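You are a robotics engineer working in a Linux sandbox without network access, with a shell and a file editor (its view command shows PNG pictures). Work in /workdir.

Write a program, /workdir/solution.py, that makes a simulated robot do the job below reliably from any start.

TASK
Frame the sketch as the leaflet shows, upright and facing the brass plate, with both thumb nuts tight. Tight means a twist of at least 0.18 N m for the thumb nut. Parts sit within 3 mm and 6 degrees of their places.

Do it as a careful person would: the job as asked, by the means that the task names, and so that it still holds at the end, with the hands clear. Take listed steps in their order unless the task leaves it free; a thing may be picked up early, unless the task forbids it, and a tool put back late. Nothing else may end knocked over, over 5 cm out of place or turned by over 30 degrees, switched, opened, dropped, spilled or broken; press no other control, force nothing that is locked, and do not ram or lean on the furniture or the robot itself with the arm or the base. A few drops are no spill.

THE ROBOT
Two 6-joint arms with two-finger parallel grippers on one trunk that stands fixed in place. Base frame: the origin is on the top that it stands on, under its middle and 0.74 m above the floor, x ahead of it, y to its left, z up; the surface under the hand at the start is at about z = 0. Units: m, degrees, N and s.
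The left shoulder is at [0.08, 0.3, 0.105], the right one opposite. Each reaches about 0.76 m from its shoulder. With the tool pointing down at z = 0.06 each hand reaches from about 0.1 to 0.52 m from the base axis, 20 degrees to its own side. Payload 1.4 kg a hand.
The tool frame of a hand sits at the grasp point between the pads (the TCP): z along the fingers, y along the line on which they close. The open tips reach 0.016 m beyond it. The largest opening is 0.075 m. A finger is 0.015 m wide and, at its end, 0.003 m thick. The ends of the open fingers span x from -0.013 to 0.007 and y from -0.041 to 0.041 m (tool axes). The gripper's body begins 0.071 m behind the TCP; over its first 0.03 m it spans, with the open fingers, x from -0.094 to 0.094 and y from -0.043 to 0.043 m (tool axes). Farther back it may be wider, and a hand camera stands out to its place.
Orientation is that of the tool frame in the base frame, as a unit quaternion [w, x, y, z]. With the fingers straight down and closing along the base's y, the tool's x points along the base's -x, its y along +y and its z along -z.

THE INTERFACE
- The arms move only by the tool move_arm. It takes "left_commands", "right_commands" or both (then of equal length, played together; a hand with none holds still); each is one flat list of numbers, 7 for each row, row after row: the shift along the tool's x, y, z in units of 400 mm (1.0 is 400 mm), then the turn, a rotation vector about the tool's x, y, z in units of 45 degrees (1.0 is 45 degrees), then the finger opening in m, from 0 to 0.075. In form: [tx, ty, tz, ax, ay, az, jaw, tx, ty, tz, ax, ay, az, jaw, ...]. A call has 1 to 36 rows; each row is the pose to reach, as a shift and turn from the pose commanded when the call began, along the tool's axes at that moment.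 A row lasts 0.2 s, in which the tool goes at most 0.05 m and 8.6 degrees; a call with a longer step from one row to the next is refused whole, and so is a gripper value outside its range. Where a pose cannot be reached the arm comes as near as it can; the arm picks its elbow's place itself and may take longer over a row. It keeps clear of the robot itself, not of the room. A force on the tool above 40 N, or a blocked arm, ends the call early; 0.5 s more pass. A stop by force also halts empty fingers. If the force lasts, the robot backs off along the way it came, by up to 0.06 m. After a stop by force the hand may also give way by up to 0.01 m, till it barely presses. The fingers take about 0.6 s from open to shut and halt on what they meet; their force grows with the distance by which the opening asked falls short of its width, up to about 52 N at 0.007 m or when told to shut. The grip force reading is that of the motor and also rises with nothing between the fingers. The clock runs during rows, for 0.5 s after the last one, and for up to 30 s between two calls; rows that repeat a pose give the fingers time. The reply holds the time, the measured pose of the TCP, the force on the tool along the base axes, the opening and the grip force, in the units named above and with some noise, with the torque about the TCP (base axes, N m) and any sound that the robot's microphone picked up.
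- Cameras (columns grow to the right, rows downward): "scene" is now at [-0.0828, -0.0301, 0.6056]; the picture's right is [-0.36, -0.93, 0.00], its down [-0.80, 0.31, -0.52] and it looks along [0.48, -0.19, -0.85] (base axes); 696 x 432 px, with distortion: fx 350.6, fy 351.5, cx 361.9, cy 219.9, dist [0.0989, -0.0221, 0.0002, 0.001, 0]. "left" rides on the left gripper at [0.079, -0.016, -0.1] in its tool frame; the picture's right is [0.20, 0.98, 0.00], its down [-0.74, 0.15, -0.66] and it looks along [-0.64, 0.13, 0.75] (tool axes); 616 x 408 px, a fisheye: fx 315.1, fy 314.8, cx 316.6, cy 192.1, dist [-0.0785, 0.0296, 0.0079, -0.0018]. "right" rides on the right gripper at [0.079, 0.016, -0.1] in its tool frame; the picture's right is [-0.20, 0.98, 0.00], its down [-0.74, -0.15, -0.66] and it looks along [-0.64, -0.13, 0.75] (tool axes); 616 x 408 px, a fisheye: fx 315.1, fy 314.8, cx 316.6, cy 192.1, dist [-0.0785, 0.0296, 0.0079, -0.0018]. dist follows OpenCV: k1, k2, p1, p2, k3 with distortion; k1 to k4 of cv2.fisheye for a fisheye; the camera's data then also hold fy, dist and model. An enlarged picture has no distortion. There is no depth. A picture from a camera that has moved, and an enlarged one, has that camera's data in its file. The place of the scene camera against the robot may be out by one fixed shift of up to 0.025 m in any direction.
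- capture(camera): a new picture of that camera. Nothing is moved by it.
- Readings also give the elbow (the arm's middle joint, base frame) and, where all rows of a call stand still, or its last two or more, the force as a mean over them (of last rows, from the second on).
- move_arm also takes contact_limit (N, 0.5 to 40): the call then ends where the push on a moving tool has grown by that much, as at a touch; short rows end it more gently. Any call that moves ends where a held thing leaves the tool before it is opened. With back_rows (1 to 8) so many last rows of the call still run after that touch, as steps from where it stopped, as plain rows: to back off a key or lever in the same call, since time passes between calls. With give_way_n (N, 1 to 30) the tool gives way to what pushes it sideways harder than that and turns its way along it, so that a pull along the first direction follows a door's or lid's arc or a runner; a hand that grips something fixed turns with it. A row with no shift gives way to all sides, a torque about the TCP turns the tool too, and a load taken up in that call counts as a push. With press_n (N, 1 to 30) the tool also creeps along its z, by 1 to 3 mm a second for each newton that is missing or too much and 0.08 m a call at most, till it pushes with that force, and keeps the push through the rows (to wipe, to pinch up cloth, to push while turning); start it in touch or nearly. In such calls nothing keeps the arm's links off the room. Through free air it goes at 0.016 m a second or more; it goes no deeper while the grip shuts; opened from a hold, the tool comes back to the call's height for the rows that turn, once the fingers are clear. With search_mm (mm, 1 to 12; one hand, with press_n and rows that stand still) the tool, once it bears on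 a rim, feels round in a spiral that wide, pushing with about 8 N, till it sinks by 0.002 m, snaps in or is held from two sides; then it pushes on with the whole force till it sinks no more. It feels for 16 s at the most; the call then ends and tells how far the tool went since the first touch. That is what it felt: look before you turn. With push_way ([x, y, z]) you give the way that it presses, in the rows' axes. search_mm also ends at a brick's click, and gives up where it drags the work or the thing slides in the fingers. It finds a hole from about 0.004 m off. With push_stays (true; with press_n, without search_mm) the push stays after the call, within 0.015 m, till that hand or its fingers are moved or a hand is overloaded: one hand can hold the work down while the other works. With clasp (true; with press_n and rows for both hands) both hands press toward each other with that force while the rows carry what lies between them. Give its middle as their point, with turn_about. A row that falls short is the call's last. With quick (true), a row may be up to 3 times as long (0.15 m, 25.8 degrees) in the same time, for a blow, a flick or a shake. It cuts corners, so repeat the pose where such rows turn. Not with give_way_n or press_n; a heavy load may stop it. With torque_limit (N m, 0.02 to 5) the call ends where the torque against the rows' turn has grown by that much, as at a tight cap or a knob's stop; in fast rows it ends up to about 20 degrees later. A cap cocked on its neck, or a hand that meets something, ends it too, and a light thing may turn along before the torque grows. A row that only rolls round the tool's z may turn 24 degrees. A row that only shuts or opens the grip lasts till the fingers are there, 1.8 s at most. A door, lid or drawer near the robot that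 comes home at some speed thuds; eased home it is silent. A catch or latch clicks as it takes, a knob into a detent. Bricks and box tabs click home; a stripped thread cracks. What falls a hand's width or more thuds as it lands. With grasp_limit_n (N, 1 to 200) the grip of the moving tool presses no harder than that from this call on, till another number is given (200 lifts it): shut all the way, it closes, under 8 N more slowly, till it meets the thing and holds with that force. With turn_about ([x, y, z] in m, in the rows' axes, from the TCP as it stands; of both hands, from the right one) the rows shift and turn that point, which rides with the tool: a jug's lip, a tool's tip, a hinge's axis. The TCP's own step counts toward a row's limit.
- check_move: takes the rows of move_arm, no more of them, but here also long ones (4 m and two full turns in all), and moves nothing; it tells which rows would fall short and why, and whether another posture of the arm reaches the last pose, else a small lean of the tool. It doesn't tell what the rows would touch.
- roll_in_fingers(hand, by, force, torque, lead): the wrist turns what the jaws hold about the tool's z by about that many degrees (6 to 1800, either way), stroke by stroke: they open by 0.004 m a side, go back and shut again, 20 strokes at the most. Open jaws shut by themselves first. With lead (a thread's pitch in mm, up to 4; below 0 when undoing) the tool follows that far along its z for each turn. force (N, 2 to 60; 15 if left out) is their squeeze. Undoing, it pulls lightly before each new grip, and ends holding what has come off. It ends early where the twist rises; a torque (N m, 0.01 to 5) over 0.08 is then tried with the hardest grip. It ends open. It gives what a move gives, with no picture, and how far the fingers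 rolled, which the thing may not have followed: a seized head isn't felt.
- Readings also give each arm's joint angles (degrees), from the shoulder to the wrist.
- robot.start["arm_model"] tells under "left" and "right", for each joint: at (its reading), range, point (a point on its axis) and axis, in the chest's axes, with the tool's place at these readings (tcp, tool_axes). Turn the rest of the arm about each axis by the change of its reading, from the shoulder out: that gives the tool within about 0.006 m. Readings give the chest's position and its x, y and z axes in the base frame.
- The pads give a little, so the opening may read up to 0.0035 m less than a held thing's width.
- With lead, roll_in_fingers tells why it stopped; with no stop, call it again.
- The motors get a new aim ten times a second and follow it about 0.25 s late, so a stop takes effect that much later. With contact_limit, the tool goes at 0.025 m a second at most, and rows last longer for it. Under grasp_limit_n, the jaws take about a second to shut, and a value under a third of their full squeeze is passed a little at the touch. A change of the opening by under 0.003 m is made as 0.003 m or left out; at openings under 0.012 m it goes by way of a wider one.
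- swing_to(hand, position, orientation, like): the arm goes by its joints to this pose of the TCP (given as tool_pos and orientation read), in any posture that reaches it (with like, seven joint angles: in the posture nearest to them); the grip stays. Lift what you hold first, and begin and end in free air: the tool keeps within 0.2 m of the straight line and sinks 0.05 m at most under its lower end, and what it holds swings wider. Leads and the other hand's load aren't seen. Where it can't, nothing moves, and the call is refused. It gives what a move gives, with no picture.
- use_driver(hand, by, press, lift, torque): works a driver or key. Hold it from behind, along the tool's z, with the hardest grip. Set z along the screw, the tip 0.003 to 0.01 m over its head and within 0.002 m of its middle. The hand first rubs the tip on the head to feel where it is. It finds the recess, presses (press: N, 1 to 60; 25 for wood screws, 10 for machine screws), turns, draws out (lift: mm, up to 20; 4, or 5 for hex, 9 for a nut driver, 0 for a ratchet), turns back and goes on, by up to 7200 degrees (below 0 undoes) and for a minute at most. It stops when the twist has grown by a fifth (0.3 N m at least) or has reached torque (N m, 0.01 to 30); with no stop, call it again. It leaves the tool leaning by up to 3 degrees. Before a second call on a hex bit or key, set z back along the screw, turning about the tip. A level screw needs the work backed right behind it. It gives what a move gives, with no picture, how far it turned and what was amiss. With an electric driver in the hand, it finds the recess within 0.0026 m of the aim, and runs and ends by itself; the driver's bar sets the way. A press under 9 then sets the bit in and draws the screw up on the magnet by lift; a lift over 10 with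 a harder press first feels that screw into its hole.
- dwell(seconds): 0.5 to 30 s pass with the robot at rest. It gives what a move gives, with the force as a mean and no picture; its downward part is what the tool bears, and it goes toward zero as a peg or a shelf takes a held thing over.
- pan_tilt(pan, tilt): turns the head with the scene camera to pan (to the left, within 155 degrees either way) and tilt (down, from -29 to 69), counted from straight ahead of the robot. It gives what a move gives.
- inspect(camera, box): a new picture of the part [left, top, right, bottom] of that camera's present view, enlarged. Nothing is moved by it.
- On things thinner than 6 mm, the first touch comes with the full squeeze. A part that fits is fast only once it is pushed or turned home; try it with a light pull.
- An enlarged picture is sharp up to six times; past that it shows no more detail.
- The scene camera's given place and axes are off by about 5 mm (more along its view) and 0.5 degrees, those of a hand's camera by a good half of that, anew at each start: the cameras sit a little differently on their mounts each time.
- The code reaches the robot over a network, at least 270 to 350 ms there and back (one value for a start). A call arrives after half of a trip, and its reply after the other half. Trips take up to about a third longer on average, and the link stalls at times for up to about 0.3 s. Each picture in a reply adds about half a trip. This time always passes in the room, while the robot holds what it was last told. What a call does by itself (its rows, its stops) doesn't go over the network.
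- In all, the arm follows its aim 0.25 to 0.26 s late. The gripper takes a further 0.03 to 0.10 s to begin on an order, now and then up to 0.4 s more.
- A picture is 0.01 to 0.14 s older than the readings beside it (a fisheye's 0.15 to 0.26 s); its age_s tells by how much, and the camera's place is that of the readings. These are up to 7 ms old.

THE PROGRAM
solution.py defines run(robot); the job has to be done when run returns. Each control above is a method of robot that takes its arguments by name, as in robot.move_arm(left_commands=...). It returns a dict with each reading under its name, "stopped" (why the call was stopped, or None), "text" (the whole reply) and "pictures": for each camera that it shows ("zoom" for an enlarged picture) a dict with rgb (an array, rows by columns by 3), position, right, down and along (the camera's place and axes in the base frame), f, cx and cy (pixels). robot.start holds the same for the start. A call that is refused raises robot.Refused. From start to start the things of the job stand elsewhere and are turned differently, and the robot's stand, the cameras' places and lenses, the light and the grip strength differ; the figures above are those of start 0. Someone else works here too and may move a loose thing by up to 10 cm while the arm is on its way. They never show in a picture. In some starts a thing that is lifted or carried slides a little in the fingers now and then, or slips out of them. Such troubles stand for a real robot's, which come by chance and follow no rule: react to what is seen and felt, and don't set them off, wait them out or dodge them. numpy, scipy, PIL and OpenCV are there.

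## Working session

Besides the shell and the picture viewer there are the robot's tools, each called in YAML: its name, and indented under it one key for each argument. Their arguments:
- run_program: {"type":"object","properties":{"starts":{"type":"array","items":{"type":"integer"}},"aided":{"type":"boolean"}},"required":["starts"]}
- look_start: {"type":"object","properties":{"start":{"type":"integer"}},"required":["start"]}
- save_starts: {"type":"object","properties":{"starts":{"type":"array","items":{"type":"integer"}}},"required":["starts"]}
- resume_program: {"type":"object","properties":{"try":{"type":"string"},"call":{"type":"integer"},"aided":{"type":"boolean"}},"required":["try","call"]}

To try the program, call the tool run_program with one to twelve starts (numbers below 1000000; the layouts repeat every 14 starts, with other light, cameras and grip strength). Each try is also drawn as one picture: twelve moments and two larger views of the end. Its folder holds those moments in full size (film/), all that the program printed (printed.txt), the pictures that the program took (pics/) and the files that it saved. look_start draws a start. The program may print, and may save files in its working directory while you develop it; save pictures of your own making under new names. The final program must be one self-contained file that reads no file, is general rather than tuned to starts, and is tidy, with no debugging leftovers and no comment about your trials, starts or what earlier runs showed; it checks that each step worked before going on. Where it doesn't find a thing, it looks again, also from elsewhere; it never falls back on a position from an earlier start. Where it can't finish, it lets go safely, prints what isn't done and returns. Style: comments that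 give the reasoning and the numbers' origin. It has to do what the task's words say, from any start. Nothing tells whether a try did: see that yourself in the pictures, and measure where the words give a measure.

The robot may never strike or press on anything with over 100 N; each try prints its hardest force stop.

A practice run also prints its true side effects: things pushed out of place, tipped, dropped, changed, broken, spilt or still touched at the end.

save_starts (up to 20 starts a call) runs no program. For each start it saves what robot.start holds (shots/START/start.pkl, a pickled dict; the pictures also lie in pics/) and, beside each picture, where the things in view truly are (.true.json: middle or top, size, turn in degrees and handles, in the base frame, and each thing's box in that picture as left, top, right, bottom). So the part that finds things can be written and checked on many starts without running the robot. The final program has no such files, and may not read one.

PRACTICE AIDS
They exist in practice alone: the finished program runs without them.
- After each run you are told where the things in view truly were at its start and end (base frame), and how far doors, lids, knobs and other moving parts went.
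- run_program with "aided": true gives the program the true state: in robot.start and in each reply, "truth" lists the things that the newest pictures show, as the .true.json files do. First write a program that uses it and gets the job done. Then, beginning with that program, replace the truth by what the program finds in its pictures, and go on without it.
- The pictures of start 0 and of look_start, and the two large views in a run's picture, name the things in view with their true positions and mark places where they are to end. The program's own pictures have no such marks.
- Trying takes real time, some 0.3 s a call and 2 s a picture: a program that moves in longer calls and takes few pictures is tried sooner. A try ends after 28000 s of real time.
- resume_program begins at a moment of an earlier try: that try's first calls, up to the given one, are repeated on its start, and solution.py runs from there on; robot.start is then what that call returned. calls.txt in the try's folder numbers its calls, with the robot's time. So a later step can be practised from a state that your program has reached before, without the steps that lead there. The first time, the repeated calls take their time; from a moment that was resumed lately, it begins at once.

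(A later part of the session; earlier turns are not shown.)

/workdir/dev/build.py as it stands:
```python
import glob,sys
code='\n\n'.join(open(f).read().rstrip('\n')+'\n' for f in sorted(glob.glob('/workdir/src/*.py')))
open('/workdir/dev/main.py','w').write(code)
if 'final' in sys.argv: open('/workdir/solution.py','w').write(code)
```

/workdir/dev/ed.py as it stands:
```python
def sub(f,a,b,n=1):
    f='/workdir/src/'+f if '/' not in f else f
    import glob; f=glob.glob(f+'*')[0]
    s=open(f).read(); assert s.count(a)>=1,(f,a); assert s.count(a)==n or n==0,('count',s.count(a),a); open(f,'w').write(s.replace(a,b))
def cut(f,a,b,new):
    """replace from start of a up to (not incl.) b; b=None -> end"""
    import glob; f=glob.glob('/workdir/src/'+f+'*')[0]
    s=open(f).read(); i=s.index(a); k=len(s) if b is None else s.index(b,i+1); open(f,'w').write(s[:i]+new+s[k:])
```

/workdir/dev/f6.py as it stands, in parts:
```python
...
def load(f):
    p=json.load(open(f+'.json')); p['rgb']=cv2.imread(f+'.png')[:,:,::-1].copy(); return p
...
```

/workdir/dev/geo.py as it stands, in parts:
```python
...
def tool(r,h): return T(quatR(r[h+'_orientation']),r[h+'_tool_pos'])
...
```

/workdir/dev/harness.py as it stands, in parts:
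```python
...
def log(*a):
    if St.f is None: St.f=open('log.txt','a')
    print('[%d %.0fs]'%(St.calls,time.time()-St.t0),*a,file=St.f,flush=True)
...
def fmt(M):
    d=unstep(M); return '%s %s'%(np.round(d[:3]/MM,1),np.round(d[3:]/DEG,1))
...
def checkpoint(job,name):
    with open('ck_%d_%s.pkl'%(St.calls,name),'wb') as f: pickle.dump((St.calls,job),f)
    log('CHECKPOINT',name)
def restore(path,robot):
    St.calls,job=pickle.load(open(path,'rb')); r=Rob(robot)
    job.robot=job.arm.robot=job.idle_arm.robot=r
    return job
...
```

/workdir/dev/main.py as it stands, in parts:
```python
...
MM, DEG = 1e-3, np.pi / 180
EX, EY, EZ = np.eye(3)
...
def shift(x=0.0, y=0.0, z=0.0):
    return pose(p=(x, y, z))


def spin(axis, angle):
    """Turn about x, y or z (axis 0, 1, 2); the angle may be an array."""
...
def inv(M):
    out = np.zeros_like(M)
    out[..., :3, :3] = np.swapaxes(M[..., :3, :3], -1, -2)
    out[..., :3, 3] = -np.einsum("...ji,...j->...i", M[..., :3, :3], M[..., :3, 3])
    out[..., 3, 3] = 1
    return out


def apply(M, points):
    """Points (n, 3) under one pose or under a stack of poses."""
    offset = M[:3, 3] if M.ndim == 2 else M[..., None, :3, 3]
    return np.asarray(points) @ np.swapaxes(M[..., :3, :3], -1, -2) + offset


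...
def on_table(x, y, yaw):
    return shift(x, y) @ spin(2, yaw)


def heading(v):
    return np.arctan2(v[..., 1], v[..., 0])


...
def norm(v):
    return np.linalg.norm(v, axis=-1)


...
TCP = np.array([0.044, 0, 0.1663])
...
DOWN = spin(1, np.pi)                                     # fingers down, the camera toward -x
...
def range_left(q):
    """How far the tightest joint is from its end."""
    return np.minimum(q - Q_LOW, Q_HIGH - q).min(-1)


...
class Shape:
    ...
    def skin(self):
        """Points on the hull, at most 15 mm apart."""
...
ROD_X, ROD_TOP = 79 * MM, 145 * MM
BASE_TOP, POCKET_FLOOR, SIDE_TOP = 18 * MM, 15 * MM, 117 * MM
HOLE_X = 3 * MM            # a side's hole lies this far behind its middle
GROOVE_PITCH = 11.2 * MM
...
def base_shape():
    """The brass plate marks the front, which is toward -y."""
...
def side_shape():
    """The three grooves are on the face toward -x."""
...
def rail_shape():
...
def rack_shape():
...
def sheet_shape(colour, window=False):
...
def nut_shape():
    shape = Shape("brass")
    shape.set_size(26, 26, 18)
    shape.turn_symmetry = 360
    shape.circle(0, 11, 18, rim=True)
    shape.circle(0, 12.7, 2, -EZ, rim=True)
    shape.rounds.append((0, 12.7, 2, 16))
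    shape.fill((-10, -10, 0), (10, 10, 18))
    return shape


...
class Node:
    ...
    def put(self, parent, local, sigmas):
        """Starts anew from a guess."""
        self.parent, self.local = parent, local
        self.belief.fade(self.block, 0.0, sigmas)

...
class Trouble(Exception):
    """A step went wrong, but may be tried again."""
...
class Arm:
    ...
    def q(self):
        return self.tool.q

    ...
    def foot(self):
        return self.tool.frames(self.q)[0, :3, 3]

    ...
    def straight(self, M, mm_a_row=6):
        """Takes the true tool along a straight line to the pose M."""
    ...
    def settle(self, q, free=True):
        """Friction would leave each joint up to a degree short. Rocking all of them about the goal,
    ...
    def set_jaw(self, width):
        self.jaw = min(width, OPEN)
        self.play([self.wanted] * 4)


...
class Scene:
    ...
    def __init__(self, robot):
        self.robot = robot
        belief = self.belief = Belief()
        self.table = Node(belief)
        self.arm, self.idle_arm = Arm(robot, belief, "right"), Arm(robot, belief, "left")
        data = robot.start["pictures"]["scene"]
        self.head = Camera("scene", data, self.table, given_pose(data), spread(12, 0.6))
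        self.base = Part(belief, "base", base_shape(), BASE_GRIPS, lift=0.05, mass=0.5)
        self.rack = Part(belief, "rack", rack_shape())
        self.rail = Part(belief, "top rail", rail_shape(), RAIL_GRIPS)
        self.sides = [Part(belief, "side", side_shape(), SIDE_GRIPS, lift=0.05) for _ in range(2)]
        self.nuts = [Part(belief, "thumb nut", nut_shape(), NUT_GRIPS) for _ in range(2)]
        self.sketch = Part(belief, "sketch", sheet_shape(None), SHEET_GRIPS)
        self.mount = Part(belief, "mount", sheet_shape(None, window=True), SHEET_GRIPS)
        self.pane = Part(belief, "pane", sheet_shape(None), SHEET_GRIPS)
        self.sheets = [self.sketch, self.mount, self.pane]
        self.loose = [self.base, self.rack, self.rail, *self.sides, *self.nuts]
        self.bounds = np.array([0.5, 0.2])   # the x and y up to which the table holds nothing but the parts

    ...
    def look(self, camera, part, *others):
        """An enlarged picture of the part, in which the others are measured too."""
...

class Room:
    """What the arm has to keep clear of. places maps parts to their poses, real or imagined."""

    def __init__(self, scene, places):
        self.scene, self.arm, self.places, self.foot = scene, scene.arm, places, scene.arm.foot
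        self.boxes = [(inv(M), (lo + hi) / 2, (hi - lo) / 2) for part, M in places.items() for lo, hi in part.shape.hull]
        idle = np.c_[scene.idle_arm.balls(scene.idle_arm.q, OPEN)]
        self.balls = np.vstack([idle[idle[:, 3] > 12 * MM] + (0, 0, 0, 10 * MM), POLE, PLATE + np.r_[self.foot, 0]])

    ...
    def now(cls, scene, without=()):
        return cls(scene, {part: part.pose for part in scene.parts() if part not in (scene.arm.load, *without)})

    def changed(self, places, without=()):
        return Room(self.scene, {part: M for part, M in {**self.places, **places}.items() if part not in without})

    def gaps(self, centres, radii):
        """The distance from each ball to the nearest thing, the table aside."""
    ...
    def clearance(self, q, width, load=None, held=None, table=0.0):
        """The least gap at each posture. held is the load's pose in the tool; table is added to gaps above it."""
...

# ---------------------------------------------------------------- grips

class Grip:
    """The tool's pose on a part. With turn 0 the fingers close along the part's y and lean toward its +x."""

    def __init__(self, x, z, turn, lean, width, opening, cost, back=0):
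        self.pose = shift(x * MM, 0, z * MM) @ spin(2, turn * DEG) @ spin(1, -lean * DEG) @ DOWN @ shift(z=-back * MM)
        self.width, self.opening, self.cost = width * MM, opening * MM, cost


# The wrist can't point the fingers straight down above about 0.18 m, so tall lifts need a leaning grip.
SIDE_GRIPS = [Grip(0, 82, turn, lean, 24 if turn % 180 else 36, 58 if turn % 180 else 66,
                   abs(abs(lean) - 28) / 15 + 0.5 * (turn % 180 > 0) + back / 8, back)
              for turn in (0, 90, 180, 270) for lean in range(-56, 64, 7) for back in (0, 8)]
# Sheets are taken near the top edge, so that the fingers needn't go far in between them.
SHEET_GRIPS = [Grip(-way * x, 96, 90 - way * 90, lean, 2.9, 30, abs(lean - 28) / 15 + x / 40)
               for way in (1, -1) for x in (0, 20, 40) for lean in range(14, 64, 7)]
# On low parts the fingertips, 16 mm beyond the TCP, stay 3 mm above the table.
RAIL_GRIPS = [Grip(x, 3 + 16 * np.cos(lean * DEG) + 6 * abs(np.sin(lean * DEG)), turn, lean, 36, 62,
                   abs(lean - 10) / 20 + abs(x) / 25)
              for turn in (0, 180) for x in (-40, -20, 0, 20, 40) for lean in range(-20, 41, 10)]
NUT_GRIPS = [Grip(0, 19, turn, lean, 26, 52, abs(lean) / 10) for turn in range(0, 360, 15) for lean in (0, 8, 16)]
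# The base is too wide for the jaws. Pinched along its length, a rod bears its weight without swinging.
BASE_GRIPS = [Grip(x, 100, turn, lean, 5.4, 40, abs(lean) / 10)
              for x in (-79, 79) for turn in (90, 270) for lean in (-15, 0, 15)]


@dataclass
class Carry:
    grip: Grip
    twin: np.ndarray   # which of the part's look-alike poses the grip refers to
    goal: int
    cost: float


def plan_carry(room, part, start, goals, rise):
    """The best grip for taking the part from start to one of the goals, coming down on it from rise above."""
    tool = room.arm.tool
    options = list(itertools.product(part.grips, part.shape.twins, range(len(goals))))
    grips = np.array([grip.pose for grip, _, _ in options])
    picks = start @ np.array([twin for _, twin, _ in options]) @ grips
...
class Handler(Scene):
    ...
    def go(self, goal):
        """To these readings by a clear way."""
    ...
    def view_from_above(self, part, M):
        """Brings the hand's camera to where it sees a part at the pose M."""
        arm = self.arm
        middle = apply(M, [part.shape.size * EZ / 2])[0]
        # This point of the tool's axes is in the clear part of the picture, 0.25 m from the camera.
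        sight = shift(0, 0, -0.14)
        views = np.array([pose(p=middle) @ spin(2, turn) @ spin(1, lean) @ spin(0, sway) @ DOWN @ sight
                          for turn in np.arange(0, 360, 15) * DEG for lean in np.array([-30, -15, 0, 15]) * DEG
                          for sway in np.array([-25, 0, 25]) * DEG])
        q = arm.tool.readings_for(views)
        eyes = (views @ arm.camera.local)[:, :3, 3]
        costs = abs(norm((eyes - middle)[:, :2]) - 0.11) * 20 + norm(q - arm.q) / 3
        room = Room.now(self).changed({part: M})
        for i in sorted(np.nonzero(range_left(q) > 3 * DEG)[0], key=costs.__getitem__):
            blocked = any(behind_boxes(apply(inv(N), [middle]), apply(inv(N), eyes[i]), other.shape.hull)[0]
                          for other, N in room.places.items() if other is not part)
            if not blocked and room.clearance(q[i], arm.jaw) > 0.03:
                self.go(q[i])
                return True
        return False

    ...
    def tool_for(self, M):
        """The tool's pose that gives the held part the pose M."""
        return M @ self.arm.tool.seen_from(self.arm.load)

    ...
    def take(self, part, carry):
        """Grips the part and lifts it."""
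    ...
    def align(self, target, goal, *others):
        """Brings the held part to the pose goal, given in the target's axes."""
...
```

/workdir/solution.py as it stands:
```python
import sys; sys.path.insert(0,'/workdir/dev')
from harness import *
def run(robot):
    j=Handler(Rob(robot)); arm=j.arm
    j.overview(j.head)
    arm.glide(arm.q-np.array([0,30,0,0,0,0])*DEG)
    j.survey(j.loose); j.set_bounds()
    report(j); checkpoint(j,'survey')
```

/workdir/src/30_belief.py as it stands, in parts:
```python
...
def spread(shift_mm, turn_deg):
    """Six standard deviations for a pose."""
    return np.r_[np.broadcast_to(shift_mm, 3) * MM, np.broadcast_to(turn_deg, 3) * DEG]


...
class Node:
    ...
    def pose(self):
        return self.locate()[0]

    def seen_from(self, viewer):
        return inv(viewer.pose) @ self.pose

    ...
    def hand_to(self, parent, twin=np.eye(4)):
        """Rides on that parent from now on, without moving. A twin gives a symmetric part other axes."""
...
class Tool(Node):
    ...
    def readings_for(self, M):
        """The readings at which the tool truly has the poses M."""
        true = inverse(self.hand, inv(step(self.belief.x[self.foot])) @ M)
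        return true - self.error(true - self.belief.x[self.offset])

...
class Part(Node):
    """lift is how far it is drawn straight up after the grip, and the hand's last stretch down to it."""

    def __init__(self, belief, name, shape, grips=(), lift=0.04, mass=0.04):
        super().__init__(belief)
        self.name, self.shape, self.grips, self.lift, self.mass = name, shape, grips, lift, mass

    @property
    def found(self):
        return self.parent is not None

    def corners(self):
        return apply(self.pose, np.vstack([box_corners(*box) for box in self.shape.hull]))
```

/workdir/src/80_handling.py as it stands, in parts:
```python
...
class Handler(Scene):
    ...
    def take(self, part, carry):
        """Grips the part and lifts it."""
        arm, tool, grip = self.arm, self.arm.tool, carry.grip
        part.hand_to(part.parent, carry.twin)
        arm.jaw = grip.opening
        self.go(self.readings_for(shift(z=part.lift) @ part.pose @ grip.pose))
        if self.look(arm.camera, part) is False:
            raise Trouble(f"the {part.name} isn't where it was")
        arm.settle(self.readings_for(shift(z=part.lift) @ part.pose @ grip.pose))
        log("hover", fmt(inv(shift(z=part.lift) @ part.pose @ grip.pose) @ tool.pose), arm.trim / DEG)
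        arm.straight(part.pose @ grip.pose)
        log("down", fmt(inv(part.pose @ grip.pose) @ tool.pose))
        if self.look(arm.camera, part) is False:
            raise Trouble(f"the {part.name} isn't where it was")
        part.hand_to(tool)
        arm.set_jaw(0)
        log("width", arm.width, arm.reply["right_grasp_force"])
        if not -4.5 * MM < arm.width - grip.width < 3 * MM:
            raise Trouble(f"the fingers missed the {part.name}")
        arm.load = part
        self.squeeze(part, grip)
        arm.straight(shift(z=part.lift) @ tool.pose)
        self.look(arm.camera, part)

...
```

```bash
cd /workdir; python - <<'E'
import sys; sys.path.insert(0,'dev')
from ed import *
cut('80','''        # This point of the tool's axes''','''        q = arm.tool.readings_for(views)''','''        # What lies straight ahead of the fingers is in the clear part of the picture.
        turn, lean, sway = np.mgrid[0:360:15, -45:31:15, -40:41:20].reshape(3, -1) * DEG
        aimed = pose(p=middle) @ spin(2, turn) @ spin(1, lean) @ spin(0, sway) @ DOWN
        views = np.concatenate([aimed @ shift(z=-distance) for distance in (0.14, 0.115, 0.09)])
''')
sub('80',"room.clearance(q[i], arm.jaw) > 0.03","room.clearance(q[i], arm.jaw) > 0.025")
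E
python dev/build.py
```

```text
(no output)
```

run_program:
  starts: [8]
  aided: true

```text
start 8: the program ran to its end; ended at 37 s after 21 calls; force stops 0; side effects: none; picture: runs/015_start8/film.png
truly, at the start (base frame, m): frame base middle [0.174, -0.122, 0.073], turned -144.0 degrees; frame side middle [0.363, -0.299, 0.051], turned 34.0 degrees; frame side middle [0.424, -0.243, 0.051], turned 13.0 degrees; ball and cone sketch middle [0.411, -0.089, 0.053], turned -87.0 degrees; window mount middle [0.371, -0.091, 0.053], turned -87.0 degrees; acrylic pane middle [0.331, -0.094, 0.053], turned -87.0 degrees; top rail middle [0.264, 0.147, 0.007], turned -9.0 degrees; thumb nut middle [0.235, -0.301, 0.009], turned -58.0 degrees; thumb nut middle [0.292, -0.272, 0.009], turned 122.0 degrees; manikin chest middle [0.351, 0.41, 0.05], turned -90.0 degrees; manikin forearm middle [0.281, 0.377, 0.052], turned -90.0 degrees; manikin forearm middle [0.281, 0.447, 0.052], turned -90.0 degrees; framing leaflet middle [0.575, -0.176, 0.133], turned -87.0 degrees; peg board middle [0.283, 0.45, 0.021], turned -90.0 degrees; sheet rack middle [0.369, -0.092, 0.012], turned -87.0 degrees; manikin upper arm middle [0.213, 0.413, 0.033], turned -90.0 degrees
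truly, at the end (base frame, m): frame base middle [0.174, -0.122, 0.073], turned -144.0 degrees; frame side middle [0.363, -0.299, 0.051], turned 34.0 degrees; frame side middle [0.424, -0.243, 0.051], turned 13.0 degrees; ball and cone sketch middle [0.411, -0.089, 0.053], turned -87.0 degrees; window mount middle [0.371, -0.091, 0.053], turned -87.0 degrees; acrylic pane middle [0.331, -0.094, 0.053], turned -87.0 degrees; top rail middle [0.264, 0.147, 0.007], turned -9.0 degrees; thumb nut middle [0.235, -0.301, 0.009], turned -58.0 degrees; thumb nut middle [0.292, -0.272, 0.009], turned 122.0 degrees; manikin chest middle [0.351, 0.41, 0.05], turned -90.0 degrees; manikin forearm middle [0.281, 0.377, 0.052], turned -90.0 degrees; manikin forearm middle [0.281, 0.447, 0.052], turned -90.0 degrees; peg board middle [0.283, 0.45, 0.021], turned -90.0 degrees; manikin upper arm middle [0.213, 0.413, 0.033], turned -90.0 degrees; manikin thigh middle [0.351, 0.525, 0.05], turned -90.0 degrees; manikin shin middle [0.288, 0.525, 0.05], turned -90.0 degrees
```

```bash
cd /workdir; dev/l | grep -v " see " | cut -c1-200
```

```text
[5 4s]   confirm scene base True [ 172. -112.    0.] [ 0.  0. 36.] rest [0. 0. 1.] e1084/q0.91/s0/c0.94 e967/q0.84/s0/c0.86
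[6 5s]   confirm scene top rail True [260. 160.   0.] [  0.   0. 174.] rest [0. 0. 1.] e597/q0.91/s3/c1.00
[17 13s]   confirm scene rack True [368. -80.   0.] [ 0.  0. 96.] rest [0. 0. 1.] e1056/q0.79/s3/c0.29
[18 17s]   confirm scene side True [ 364. -288.    0.] [ 0.  0. 45.] rest [0. 0. 1.] e923/q0.90/s4/c1.00 e923/q0.90/s5/c1.00 e357/q0.76/s4/c0.99 e355/q0.76/s4/c0.99
[19 22s]   confirm scene side True [ 424. -232.    0.] [0. 0. 0.] rest [0. 0. 1.] e716/q0.78/s4/c1.00 e707/q0.77/s13/c1.00 e703/q0.77/s6/c1.00 e379/q0.60/s3/c1.00
[20 23s]   confirm scene thumb nut True [ 292. -264.    0.] [ 0.  0. 45.] rest [0. 0. 1.] e118/q0.87/s0/c0.98
[21 24s]   confirm scene thumb nut True [ 236. -292.    0.] [ 0.  0. 45.] rest [0. 0. 1.] e93/q0.75/s0/c0.98
[21 24s]    at base [ 173.5 -113.6    8.9] yaw -143.8 up [-0.  0.  1.]
[21 24s]    at rack [367.6 -80.6  12. ] yaw -86.0 up [ 0. -0.  1.]
[21 24s]    at top rail [260.4 157.7   7. ] yaw 171.9 up [0. 0. 1.]
[21 24s]    at side [ 363.3 -288.2   51. ] yaw 35.5 up [ 0. -0.  1.]
[21 24s]    at side [ 423.9 -232.3   51. ] yaw 14.3 up [ 0. -0.  1.]
[21 24s]    at thumb nut [ 291.8 -262.3    9. ] yaw 44.6 up [0. 0. 1.]
[21 24s]    at thumb nut [ 235.8 -291.3    9. ] yaw 44.1 up [-0.  0.  1.]
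[21 24s]    at sketch [410.  -77.6  52.9] yaw -86.0 up [ 0.   -0.05  1.  ]
[21 24s]    at mount [370.1 -80.4  52.9] yaw -86.0 up [ 0.   -0.05  1.  ]
[21 24s]    at pane [330.2 -83.2  52.9] yaw -86.0 up [ 0.   -0.05  1.  ]
[21 24s]    cal [ 0.93  0.53 -0.04 -0.74  0.67 -3.59] [ 0.    0.   -0.   -0.02 -0.01  0.01] [-0.   11.69  1.96 -0.12 -0.96  0.02] [ 0.13 -0.24 -0.09 -0.02  0.   -0.05] [ 2.18 -6.75 -5.26 -0.07 -0.06 -
[21 24s] CHECKPOINT survey
```

```bash
cd /workdir; cat > solution.py <<'E'
import sys; sys.path.insert(0,'/workdir/dev')
from harness import *
def run(robot):
    j=restore('/workdir/runs/015_start8/ck_21_survey.pkl',robot); arm=j.arm; base=j.base
    for side,end in zip(j.sides,(1,-1)):
        goal = shift(end * (ROD_X - HOLE_X), 0, POCKET_FLOOR) @ spin(2, 0 if end > 0 else np.pi)
        rise = ROD_TOP - POCKET_FLOOR + 6*MM
        for s in j.sides:
          for e in (1,-1):
            g=shift(e * (ROD_X - HOLE_X), 0, POCKET_FLOOR) @ spin(2, 0 if e > 0 else np.pi)
            c=plan_carry(Room.now(j),s,s.pose,[base.pose@g],rise); log(e,c and (c.cost,fmt(c.grip.pose)))
        carry=plan_carry(Room.now(j),side,side.pose,[base.pose@goal],rise)
        j.take(side,carry)
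        j.go(j.readings_for(j.tool_for(base.pose@shift(z=rise+.01)@goal)))
        j.align(base,shift(z=rise)@goal)
        checkpoint(j,'hover')
        for h in (115,80,40,8):
            arm.straight(j.tool_for(base.pose@shift(z=h*MM)@goal))
            log('at',h,fmt(inv(goal)@side.seen_from(base)),(arm.q-arm.wanted)/DEG)
            j.look(j.head,side); j.look(arm.camera,side,base)
            log('  seen',fmt(inv(goal)@side.seen_from(base)))
        break
    checkpoint(j,'low')
E
```

```text
(no output)
```

resume_program:
  try: "015_start8"
  call: 21
  aided: true

```text
start 8: the program crashed; ended at 37 s after 0 calls; force stops 0; side effects: none; picture: runs/016_start8/film.png
truly, at the start (base frame, m): frame base middle [0.174, -0.122, 0.073], turned -144.0 degrees; frame side middle [0.363, -0.299, 0.051], turned 34.0 degrees; frame side middle [0.424, -0.243, 0.051], turned 13.0 degrees; ball and cone sketch middle [0.411, -0.089, 0.053], turned -87.0 degrees; window mount middle [0.371, -0.091, 0.053], turned -87.0 degrees; acrylic pane middle [0.331, -0.094, 0.053], turned -87.0 degrees; top rail middle [0.264, 0.147, 0.007], turned -9.0 degrees; thumb nut middle [0.235, -0.301, 0.009], turned -58.0 degrees; thumb nut middle [0.292, -0.272, 0.009], turned 122.0 degrees; manikin chest middle [0.351, 0.41, 0.05], turned -90.0 degrees; manikin forearm middle [0.281, 0.377, 0.052], turned -90.0 degrees; manikin forearm middle [0.281, 0.447, 0.052], turned -90.0 degrees; framing leaflet middle [0.575, -0.176, 0.133], turned -87.0 degrees; peg board middle [0.283, 0.45, 0.021], turned -90.0 degrees; sheet rack middle [0.369, -0.092, 0.012], turned -87.0 degrees; manikin upper arm middle [0.213, 0.413, 0.033], turned -90.0 degrees
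truly, at the end (base frame, m): frame base middle [0.174, -0.122, 0.073], turned -144.0 degrees; frame side middle [0.363, -0.299, 0.051], turned 34.0 degrees; frame side middle [0.424, -0.243, 0.051], turned 13.0 degrees; ball and cone sketch middle [0.411, -0.089, 0.053], turned -87.0 degrees; window mount middle [0.371, -0.091, 0.053], turned -87.0 degrees; acrylic pane middle [0.331, -0.094, 0.053], turned -87.0 degrees; top rail middle [0.264, 0.147, 0.007], turned -9.0 degrees; thumb nut middle [0.235, -0.301, 0.009], turned -58.0 degrees; thumb nut middle [0.292, -0.272, 0.009], turned 122.0 degrees; manikin chest middle [0.351, 0.41, 0.05], turned -90.0 degrees; manikin forearm middle [0.281, 0.377, 0.052], turned -90.0 degrees; manikin forearm middle [0.281, 0.447, 0.052], turned -90.0 degrees; peg board middle [0.283, 0.45, 0.021], turned -90.0 degrees; manikin upper arm middle [0.213, 0.413, 0.033], turned -90.0 degrees; manikin thigh middle [0.351, 0.525, 0.05], turned -90.0 degrees; manikin shin middle [0.288, 0.525, 0.05], turned -90.0 degrees
Traceback (most recent call last):
  File "solution.py", line 13, in run
    j.take(side,carry)
    ~~~~~~^^^^^^^^^^^^
  File "/workdir/dev/main.py", line 1363, in take
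    arm, tool, grip = self.arm, self.arm.tool, carry.grip
                                               ^^^^^^^^^^
AttributeError: 'NoneType' object has no attribute 'grip'
```

```bash
cd /workdir; dev/l | cut -c1-200
```

```text
[21 6s] 1 None
[21 6s] -1 (np.float64(0.9167935121976074), '[ 0.  0. 82.] [  0. 152.   0.]')
[21 6s] 1 None
[21 6s] -1 (np.float64(0.8263850580511852), '[ 0.  0. 82.] [  0. 152.   0.]')
```

```bash
cd /workdir; python - <<'E'
import sys; sys.path.insert(0,'dev')
from ed import *
cut('70','''# ---------------------------------------------------------------- grips''',None,'''# ---------------------------------------------------------------- grips

class Grip:
    """The tool's pose on a part. With turn 0 the fingers close along the part's y and lean toward its +x."""

    def __init__(self, x, z, turn, lean, width, cost, back=0):
        self.pose = shift(x * MM, 0, z * MM) @ spin(2, turn * DEG) @ spin(1, -lean * DEG) @ DOWN @ shift(z=-back * MM)
        self.width, self.cost = width * MM, cost


# The wrist can't point the fingers straight down above about 0.18 m, so tall lifts need a leaning grip.
SIDE_GRIPS = [Grip(0, 82, turn, lean, 24 if turn % 180 else 36, abs(abs(lean) - 28) / 20 + 0.3 * (turn % 180 > 0) + back / 8, back)
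              for turn in (0, 90, 180, 270) for lean in range(-56, 64, 7) for back in (0, 8)]
# Sheets are taken near the top edge, so that the fingers needn't go far in between them.
SHEET_GRIPS = [Grip(-way * x, 96, 90 - way * 90, lean, 2.9, abs(lean - 28) / 15 + x / 40)
               for way in (1, -1) for x in (0, 20, 40) for lean in range(14, 64, 7)]
# On low parts the fingertips, 16 mm beyond the TCP, stay 3 mm above the table.
RAIL_GRIPS = [Grip(x, 3 + 16 * np.cos(lean * DEG) + 6 * abs(np.sin(lean * DEG)), turn, lean, 36, abs(lean - 10) / 20 + abs(x) / 25)
              for turn in (0, 180) for x in (-40, -20, 0, 20, 40) for lean in range(-20, 41, 10)]
NUT_GRIPS = [Grip(0, 3 + 16 * np.cos(lean * DEG) + 6 * abs(np.sin(lean * DEG)), 0, lean, 26, abs(lean) / 10)
             for lean in (0, 8, 16, 30, -15, -30, -45)]
# The base is too wide for the jaws. Pinched along its length, a rod bears its weight without swinging.
BASE_GRIPS = [Grip(x, 100, turn, lean, 5.4, abs(lean) / 10)
              for x in (-79, 79) for turn in (90, 270) for lean in (-15, 0, 15, 30)]


def grip_costs(room, part, poses, rise, roughly=False):
    """For each of the part's poses and each grip, how awkward it is to hold it there and rise above;
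    infinite if it can't be done. Roughly, only the arm's reach counts."""
    hands = np.asarray(poses)[..., None, :, :] @ np.array([grip.pose for grip in part.grips])
    q = room.arm.tool.readings_for(np.stack([hands, shift(z=rise) @ hands]))
    spare = range_left(q).min(0) / DEG
    # A wrist turned far sideways nears its singular posture.
    costs = np.where(spare > 2.5, np.maximum(9 - spare, 0) / 2 + abs(q[..., 4]).max(0) ** 2, np.inf)
    fine = np.isfinite(costs)
    if fine.any() and not roughly:
        gap = room.changed({}, without=[part]).clearance(q[:, fine], part.opening, table=6 * MM).min(0) / MM
        costs[fine] += np.where(gap > 4, np.maximum(12 - gap, 0) / 3, np.inf)
    return costs + [grip.cost / 2 for grip in part.grips]


def pick_costs(room, part, poses, roughly=False):
    """Likewise for taking it up: one row for each of its twins."""
    return grip_costs(room, part, np.asarray(poses)[..., None, :, :] @ np.array(part.shape.twins), part.lift, roughly)


@dataclass
class Carry:
    cost: float
    twin: np.ndarray   # which of the part's look-alike poses the grip refers to
    grip: Grip
    goal: np.ndarray


def best_carry(part, picks, places, goals):
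    """Joins pick_costs with the grip_costs at the goals."""
    costs = picks[:, None] + places
    twin, goal, grip = np.unravel_index(costs.argmin(), costs.shape)
    return Carry(costs.min(), part.shape.twins[twin], part.grips[grip], goals[goal])


def free_spots(room, part):
    """Upright poses on the table with room about them, and how much each is to be avoided."""
    radius, azimuth, yaw = np.mgrid[0.2:0.42:0.035, -80:90:8, 0:360:360 / len(YAWS)].reshape(3, -1)
    spots = spin(2, azimuth * DEG) @ shift(1) @ spin(2, yaw * DEG)
    spots[:, :2, 3] = spots[:, :2, 3] * radius[:, None] + room.foot[:2]
    corners = apply(spots, part.shape.skin[part.shape.skin[:, 2] == 0]) + 0.01 * EZ
    gap = room.changed({}, without=[part]).gaps(corners, 0).min(1)
    fine = (gap > 0.025) & on_the_table(corners).all(1)
    return spots[fine], (np.maximum(0.07 - gap, 0) * 40 + abs(radius - 0.29) * 8)[fine]


def plan_stopover(room, part, picks, places):
    """A carry to a spot on the table from which the goal is in easy reach, or else to any good spot."""
    def total(spots, roughly):
        there = grip_costs(room, part, spots, part.lift, roughly)
        onward = pick_costs(room, part, spots, roughly).min(-2) + places.min(0)
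        return (picks.min(0) + there).min(-1) + np.minimum(onward.min(-1), 30), there

    spots, costs = free_spots(room, part)
    costs = costs + 3 * norm(spots[:, :2, 3] - part.pose[:2, 3])
    chosen = np.argsort(costs)[:360]
    chosen = chosen[np.argsort(costs[chosen] + total(spots[chosen], True)[0])]
    for batch in np.array_split(chosen, len(chosen) // 12 + 1)[:8]:
        totals, there = total(spots[batch], False)
        if len(batch) and np.isfinite(totals).any():
            best = (totals + costs[batch]).argmin()
            carry = best_carry(part, picks, there[best, None], spots[batch[best], None])
            carry.cost = totals[best] + costs[batch[best]]
            return carry
    return None
''')
sub('70','0:360:360 / len(YAWS)]','0:360 / part.shape.turn_symmetry:30]')
sub('70','''class Room:''','''def on_the_table(points):
    """The part of the top on which things may be put down."""
    return (points[..., 0] > 0.0) & (points[..., 1] > -0.56)


class Room:''')
sub('30','''    """lift is how far it is drawn straight up after the grip, and the hand's last stretch down to it."""

    def __init__(self, belief, name, shape, grips=(), lift=0.04, mass=0.04):
        super().__init__(belief)
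        self.name, self.shape, self.grips, self.lift, self.mass = name, shape, grips, lift, mass
''','''    """opening is the jaws' on their way to it. lift is their last stretch down to it, and its first way up."""

    def __init__(self, belief, name, shape, grips=(), opening=0.06, lift=0.04, mass=0.04):
        super().__init__(belief)
        self.name, self.shape, self.grips, self.opening, self.lift, self.mass = name, shape, grips, opening, lift, mass
''')
sub('20','''    shape.turn_symmetry = 360
''','''    shape.turn_symmetry = 360
    shape.twins = list(spin(2, np.arange(0, 360, 15) * DEG))
''')
cut('60','''        self.base = Part(''','''        self.sheets = [''','''        self.base = Part(belief, "base", base_shape(), BASE_GRIPS, opening=0.04, lift=0.05, mass=0.5)
        self.rack = Part(belief, "rack", rack_shape())
        self.rail = Part(belief, "top rail", rail_shape(), RAIL_GRIPS)
        self.sides = [Part(belief, "side", side_shape(), SIDE_GRIPS, lift=0.05) for _ in range(2)]
        self.nuts = [Part(belief, "thumb nut", nut_shape(), NUT_GRIPS, opening=0.048) for _ in range(2)]
        self.sketch = Part(belief, "sketch", sheet_shape(None), SHEET_GRIPS, opening=0.03)
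        self.mount = Part(belief, "mount", sheet_shape(None, window=True), SHEET_GRIPS, opening=0.03)
        self.pane = Part(belief, "pane", sheet_shape(None), SHEET_GRIPS, opening=0.03)
''')
sub('80','arm.jaw = grip.opening','arm.jaw = part.opening')
E
cat >> src/80_handling.py <<'E'

    def let_go(self, parent, width=None):
        """Opens the fingers and draws them straight up."""
        arm, part = self.arm, self.arm.load
        part.hand_to(parent)
        arm.load = None
        arm.set_jaw(width or part.opening)
        arm.straight(shift(z=part.lift) @ arm.tool.pose)

    def set_down(self, goal):
        """Puts the held part on the table."""
        arm, part = self.arm, self.arm.load
        self.go(self.readings_for(self.tool_for(shift(z=part.lift) @ goal)))
        self.look(arm.camera, part)
        arm.straight(self.tool_for(shift(z=8 * MM) @ goal))
        arm.settle(self.readings_for(self.tool_for(shift(z=8 * MM) @ goal)))
        log("above spot", fmt(inv(goal) @ part.pose))
        arm.straight(self.tool_for(shift(z=-1.5 * MM) @ goal), mm_a_row=2)
        log("on spot", fmt(inv(goal) @ part.pose))
        self.let_go(self.table)
        part.put(self.table, on_table(*part.pose[:2, 3], heading(part.pose[:3, 0])), spread((2, 2, 0.1), (0.05, 0.05, 2)))
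        if self.look(arm.camera, part) is False:
            raise Trouble(f"the {part.name} doesn't stand where it was put")

    def fetch(self, part, goals, rise):
        """Takes the part so that it can be lowered onto one of the goals, which is returned.
        Where no grip suits both places, it is put down on the way and taken anew."""
        for _ in range(3):
            room = Room.now(self)
            picks, places = pick_costs(room, part, part.pose), grip_costs(room, part, goals, rise)
            carry = best_carry(part, picks, places, goals)
            stopover = plan_stopover(room, part, picks, places) if carry.cost > 5 else None
            log("plan", carry.cost, fmt(carry.grip.pose), stopover and (stopover.cost, fmt(stopover.grip.pose), fmt(stopover.goal)))
            if np.isfinite(carry.cost) and (stopover is None or carry.cost < stopover.cost + 2):
                self.take(part, carry)
                return carry.goal
            if stopover is None:
                break
            self.take(part, stopover)
            self.set_down(stopover.goal)
        raise Trouble(f"the {part.name} can't be taken so that it fits")
E
python dev/build.py
cat >> dev/harness.py <<'E'
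def refresh(job):
    """give a restored job the present shapes and grips"""
    class R: start=pickle.load(open('/workdir/shots/0/start.pkl','rb'))
    new=type(job)(R)
    for a,b in zip(job.loose+job.sheets,new.loose+new.sheets):
        for k,v in b.__dict__.items():
            if k in('shape','grips','opening','lift','mass') or k not in a.__dict__: setattr(a,k,v)
    for a,b in((job,new),(job.arm,new.arm)):
        for k,v in b.__dict__.items():
            if k not in a.__dict__: setattr(a,k,v)
    return job
_rs=restore
def restore(path,robot):
    j=_rs(path,robot); j.__class__=getattr(main,'Framer',Handler); return refresh(j)
E
cat > dev/t7.py <<'E'
import sys; sys.path.insert(0,'/workdir/dev')
from harness import *
class R: start=None; Refused=None
j=restore('/workdir/runs/015_start8/ck_21_survey.pkl',R); room=Room.now(j)
for s in j.sides:
  for e in (1,-1):
    t=time.time(); goals=[j.base.pose@shift(e * (ROD_X - HOLE_X), 0, POCKET_FLOOR) @ spin(2, 0 if e > 0 else np.pi)]
    picks, places = pick_costs(room, s, s.pose), grip_costs(room, s, goals, .136)
    c=best_carry(s,picks,places,goals); t1=time.time(); st=plan_stopover(room,s,picks,places)
    print(e,c.cost,fmt(c.grip.pose),st.cost,fmt(st.grip.pose),fmt(st.goal),t1-t,time.time()-t1)
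E
python dev/t7.py
```

```text
1 inf [ 0.  0. 82.] [  -0. -124.   -0.] 30.428430103804036 [ 0.  0. 82.] [  0. 152.   0.] [ 360.4 -330.5    0. ] [  0.   0. -38.] 0.025359153747558594 1.5340993404388428
-1 0.9293073715655313 [ 0.  0. 82.] [  0. 152.   0.] 1.303603168117251 [ 0.  0. 82.] [  0. 152.   0.] [ 351.5 -372.1    0. ] [  0.   0. -16.] 0.01903820037841797 1.3070170879364014
1 inf [ 0.  0. 82.] [  -0. -124.   -0.] 30.723888876659274 [ 0.  0. 82.] [  0. 152.   0.] [ 337.  -412.1    0. ] [  0.   0. -24.] 0.014820575714111328 1.3072326183319092
-1 0.8310804171925745 [ 0.  0. 82.] [  0. 152.   0.] 1.550313607903198 [ 0.  0. 82.] [  0. 152.   0.] [ 337.  -412.1    0. ] [  0.   0. -24.] 0.01758575439453125 1.4685773849487305
```

```bash
cd /workdir; cat >> src/70_plans.py <<'E'


# ---------------------------------------------------------------- where to build the frame
# The parts' seats in the base's axes, and from how far above they are lowered.

SIDE_SEATS = {end: shift(end * (ROD_X - HOLE_X), 0, POCKET_FLOOR) @ spin(2, (1 - end) * np.pi / 2) for end in (1, -1)}
SHEET_SEATS = [shift(0, groove * GROOVE_PITCH, BASE_TOP) for groove in (1, 0, -1)]
RAIL_SEAT = shift(z=SIDE_TOP)
NUT_SEATS = {end: shift(end * ROD_X, 0, SIDE_TOP + 14 * MM) for end in (1, -1)}
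SIDE_RISE, SHEET_RISE, RAIL_RISE, NUT_RISE = (ROD_TOP - POCKET_FLOOR + 5 * MM, SIDE_TOP - BASE_TOP + 14 * MM,
                                              ROD_TOP - SIDE_TOP + 5 * MM, ROD_TOP - SIDE_TOP - 9 * MM)


def building_costs(scene, room, sites, roughly):
    """How awkward all steps would be with the base at these sites (at one site, unless roughly)."""
    costs = 0
    for end, seat in SIDE_SEATS.items():
        costs += grip_costs(room, scene.sides[0], sites @ seat, SIDE_RISE, roughly).min(-1)
    if not roughly:
        room = room.changed({side: sites @ seat for side, seat in zip(scene.sides, SIDE_SEATS.values())})
    for sheet, seat in zip(scene.sheets, SHEET_SEATS):
        costs += (pick_costs(room, sheet, sheet.pose, roughly).min(0) + grip_costs(room, sheet, sites @ seat, SHEET_RISE, roughly)).min(-1)
        room = room.changed({}, without=[sheet])
    costs += grip_costs(room, scene.rail, sites @ RAIL_SEAT, RAIL_RISE, roughly).min(-1)
    for seat in NUT_SEATS.values():
        # The fingers, pointing straight down, need a good part of a turn for each stroke.
        turns = (sites @ seat)[..., None, :, :] @ spin(2, np.arange(0, 360, 30) * DEG)
        costs += np.sort(grip_costs(room, scene.nuts[0], turns, NUT_RISE, roughly, NUT_GRIPS[:1])[..., 0])[..., 3]
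    # The head's camera sees the frame best to the left of the arm.
    azimuth = heading(sites[..., :2, 3] - room.foot[:2]) / DEG
    return costs + np.maximum(40 - azimuth, 0) / 6


def in_the_way(room, sites, margin=0.025):
    """For each part, at which sites it would be too near the base."""
    near = {}
    for part, M in room.places.items():
        skin = apply(inv(sites) @ M, part.shape.skin[::3])
        near[part] = norm(np.maximum(abs(skin[..., :2]) - (0.105, 0.04), 0)).min(-1) < margin
    return near


def plan_site(scene):
    """The site for the base, and the parts that have to make way for it."""
    base, room = scene.base, Room.now(scene, without=[scene.base])
    radius, azimuth, turn, flip = np.mgrid[0.25:0.33:0.015, -60:85:6, -48:49:12, 0:360:180].reshape(4, -1)
    sites = spin(2, azimuth * DEG) @ shift(1) @ spin(2, (turn + flip) * DEG)
    sites[:, :2, 3] = sites[:, :2, 3] * radius[:, None] + room.foot[:2]
    outline = apply(sites, base.shape.skin[base.shape.skin[:, 2] == 0]) + 0.01 * EZ
    fixed = Room(scene, {scene.rack: scene.rack.pose})
    sites = sites[(fixed.gaps(outline, 0).min(1) > 0.022) & on_the_table(outline).all(1)]
    sites = np.concatenate([base.pose[None], sites])
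    movable = [scene.rail, *scene.sides, *scene.nuts]
    blocked = np.array([in_the_way(room, sites)[part] for part in movable]).T
    blocked[0] = False
    effort = 3 * blocked.sum(1) + 5 * norm(sites[:, :2, 3] - base.pose[:2, 3]) + 2 * (np.arange(len(sites)) > 0)
    # Only sites near the least effort can win, which saves working out the others.
    picks = pick_costs(room, base, base.pose)[0]
    effort += np.minimum((picks + grip_costs(room, base, sites, base.lift, True)).min(-1), 6) * (np.arange(len(sites)) > 0)
    rough = np.full(len(sites), np.inf)
    for batch in np.array_split(np.argsort(effort), len(sites) // 100 + 1):
        if effort[batch[0]] + 4 < rough.min():
            rough[batch] = effort[batch] + building_costs(scene, room, sites[batch], True)
    best = (np.inf, None, [])
    for i in np.argsort(rough)[:40]:
        if rough[i] < best[0]:
            moved = list(itertools.compress(movable, blocked[i]))
            there = room.changed({base: sites[i]}, without=moved)
            cost = effort[i] + building_costs(scene, there, sites[i], False)
            cost += sum(min(pick_costs(there, part, part.pose).min(), 15) for part in movable if part not in moved)
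            log("site", round(rough[i], 1), round(cost, 1), round(effort[i], 1), fmt(sites[i]), len(moved))
            if cost < best[0]:
                best = (cost, sites[i], moved)
    return best[1:]
E
python - <<'E'
import sys; sys.path.insert(0,'dev')
from ed import *
sub('70','rise, roughly=False):\n    """For each of','rise, roughly=False, grips=None):\n    """For each of')
sub('70','''    hands = np.asarray(poses)[..., None, :, :] @ np.array([grip.pose for grip in part.grips])''','''    grips = grips or part.grips
    hands = np.asarray(poses)[..., None, :, :] @ np.array([grip.pose for grip in grips])''')
sub('70','for grip in part.grips]\n\n\ndef pick','for grip in grips]\n\n\ndef pick')
E
python dev/build.py
cat > dev/t7.py <<'E'
import sys; sys.path.insert(0,'/workdir/dev')
from harness import *
main.log=print
class R: start=None; Refused=None
j=restore('/workdir/runs/015_start8/ck_21_survey.pkl',R); room=Room.now(j)
t=time.time(); s,m=plan_site(j); print(fmt(s),m,time.time()-t)
E
python dev/t7.py
```

```text
Traceback (most recent call last):
  File "/workdir/dev/t7.py", line 6, in <module>
    t=time.time(); s,m=plan_site(j); print(fmt(s),m,time.time()-t)
                                           ~~~^^^
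  File "/workdir/dev/harness.py", line 25, in fmt
    d=unstep(M); return '%s %s'%(np.round(d[:3]/MM,1),np.round(d[3:]/DEG,1))
  File "/workdir/dev/main.py", line 62, in unstep
    return np.r_[M[:3, 3], Rotation.from_matrix(M[:3, :3]).as_rotvec()]
                 ~^^^^^^^
TypeError: 'NoneType' object is not subscriptable
```

```bash
cd /workdir; cat > dev/t8.py <<'E'
import sys; sys.path.insert(0,'/workdir/dev')
from harness import *
class R: start=None; Refused=None
j=restore('/workdir/runs/015_start8/ck_21_survey.pkl',R); room=Room.now(j)
np.set_printoptions(precision=1)
az=50*DEG
for turn in (0,25,50,90,180):
  print('turn',turn)
  rs=np.arange(.22,.37,.015)
  sites=np.array([on_table(*(room.foot[:2]+r*np.array([np.cos(az),np.sin(az)])),az+turn*DEG) for r in rs]); 
  if turn==0: print('r    ',rs*100)
  for e,seat in SIDE_SEATS.items(): print(' side',grip_costs(room,j.sides[0],sites@seat,SIDE_RISE,True).min(-1))
  sh=j.sketch; print(' sket',(pick_costs(room, sh, sh.pose, True).min(0) + grip_costs(room, sh, sites @ SHEET_SEATS[0], SHEET_RISE, True)).min(-1))
  print(' rail',grip_costs(room, j.rail, sites @ RAIL_SEAT, RAIL_RISE, True).min(-1))
  for seat in NUT_SEATS.values():
        turns = (sites @ seat)[..., None, :, :] @ spin(2, np.arange(0, 360, 30) * DEG)
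        print(' nut ',np.sort(grip_costs(room, j.nuts[0], turns, NUT_RISE, True, NUT_GRIPS[:1])[..., 0])[..., 3])
E
python dev/t8.py
```

```text
turn 0
r     [22.  23.5 25.  26.5 28.  29.5 31.  32.5 34.  35.5]
 side [0. 0. 0. 0. 0. 0. 0. 0. 0. 0.]
 side [0.2 0.2 0.2 0.  0.  0.  0.  0.  0.  0. ]
 sket [inf inf inf inf inf inf inf inf inf inf]
 rail [0.  0.  0.  0.  0.  0.  0.  0.  0.  0.3]
 nut  [inf inf inf inf inf inf inf inf inf inf]
 nut  [inf inf inf inf inf inf 3.2 3.2 3.2 3.2]
turn 25
 side [0.  0.  0.  0.  0.  0.  0.  0.  0.  0.1]
 side [inf 3.  1.  0.6 0.4 0.4 0.1 0.1 0.1 0.1]
 sket [inf inf inf inf inf inf inf inf inf inf]
 rail [0.  0.  0.  0.  0.  0.  0.  0.  0.3 0.3]
 nut  [inf inf inf inf inf inf inf inf inf inf]
 nut  [inf inf inf inf inf 3.2 3.2 3.2 3.2 3.2]
turn 50
 side [0.1 0.1 0.1 0.1 0.2 0.4 0.4 0.4 0.4 0.4]
 side [0.4 0.4 0.2 0.2 0.2 0.2 0.2 0.2 0.2 0.2]
 sket [inf inf inf inf inf inf inf inf inf inf]
 rail [0.3 0.3 0.3 0.3 0.3 0.3 0.3 0.3 0.3 0.3]
 nut  [inf inf inf inf inf inf inf inf inf inf]
 nut  [inf inf inf 3.2 3.2 3.2 3.2 3.2 inf inf]
turn 90
 side [0.2 0.2 0.2 0.2 0.2 0.2 0.2 0.2 0.2 0.2]
 side [0.2 0.2 0.2 0.2 0.2 0.2 0.2 0.2 0.2 0.2]
 sket [inf inf inf inf inf inf inf inf inf inf]
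 rail [3.8 3.6 3.4 3.4 3.4 3.9 4.3 4.7 inf inf]
 nut  [3.2 3.2 3.2 inf inf inf inf inf inf inf]
 nut  [3.2 3.2 3.2 inf inf inf inf inf inf inf]
turn 180
 side [0.2 0.2 0.2 0.  0.  0.  0.  0.  0.  0. ]
 side [0. 0. 0. 0. 0. 0. 0. 0. 0. 0.]
 sket [0.2 0.2 0.2 0.2 0.2 0.2 0.2 0.2 0.2 0.2]
 rail [0.  0.  0.  0.  0.  0.  0.  0.  0.  0.3]
 nut  [inf inf inf inf inf inf 3.2 3.2 3.2 3.2]
 nut  [inf inf inf inf inf inf inf inf inf inf]
```

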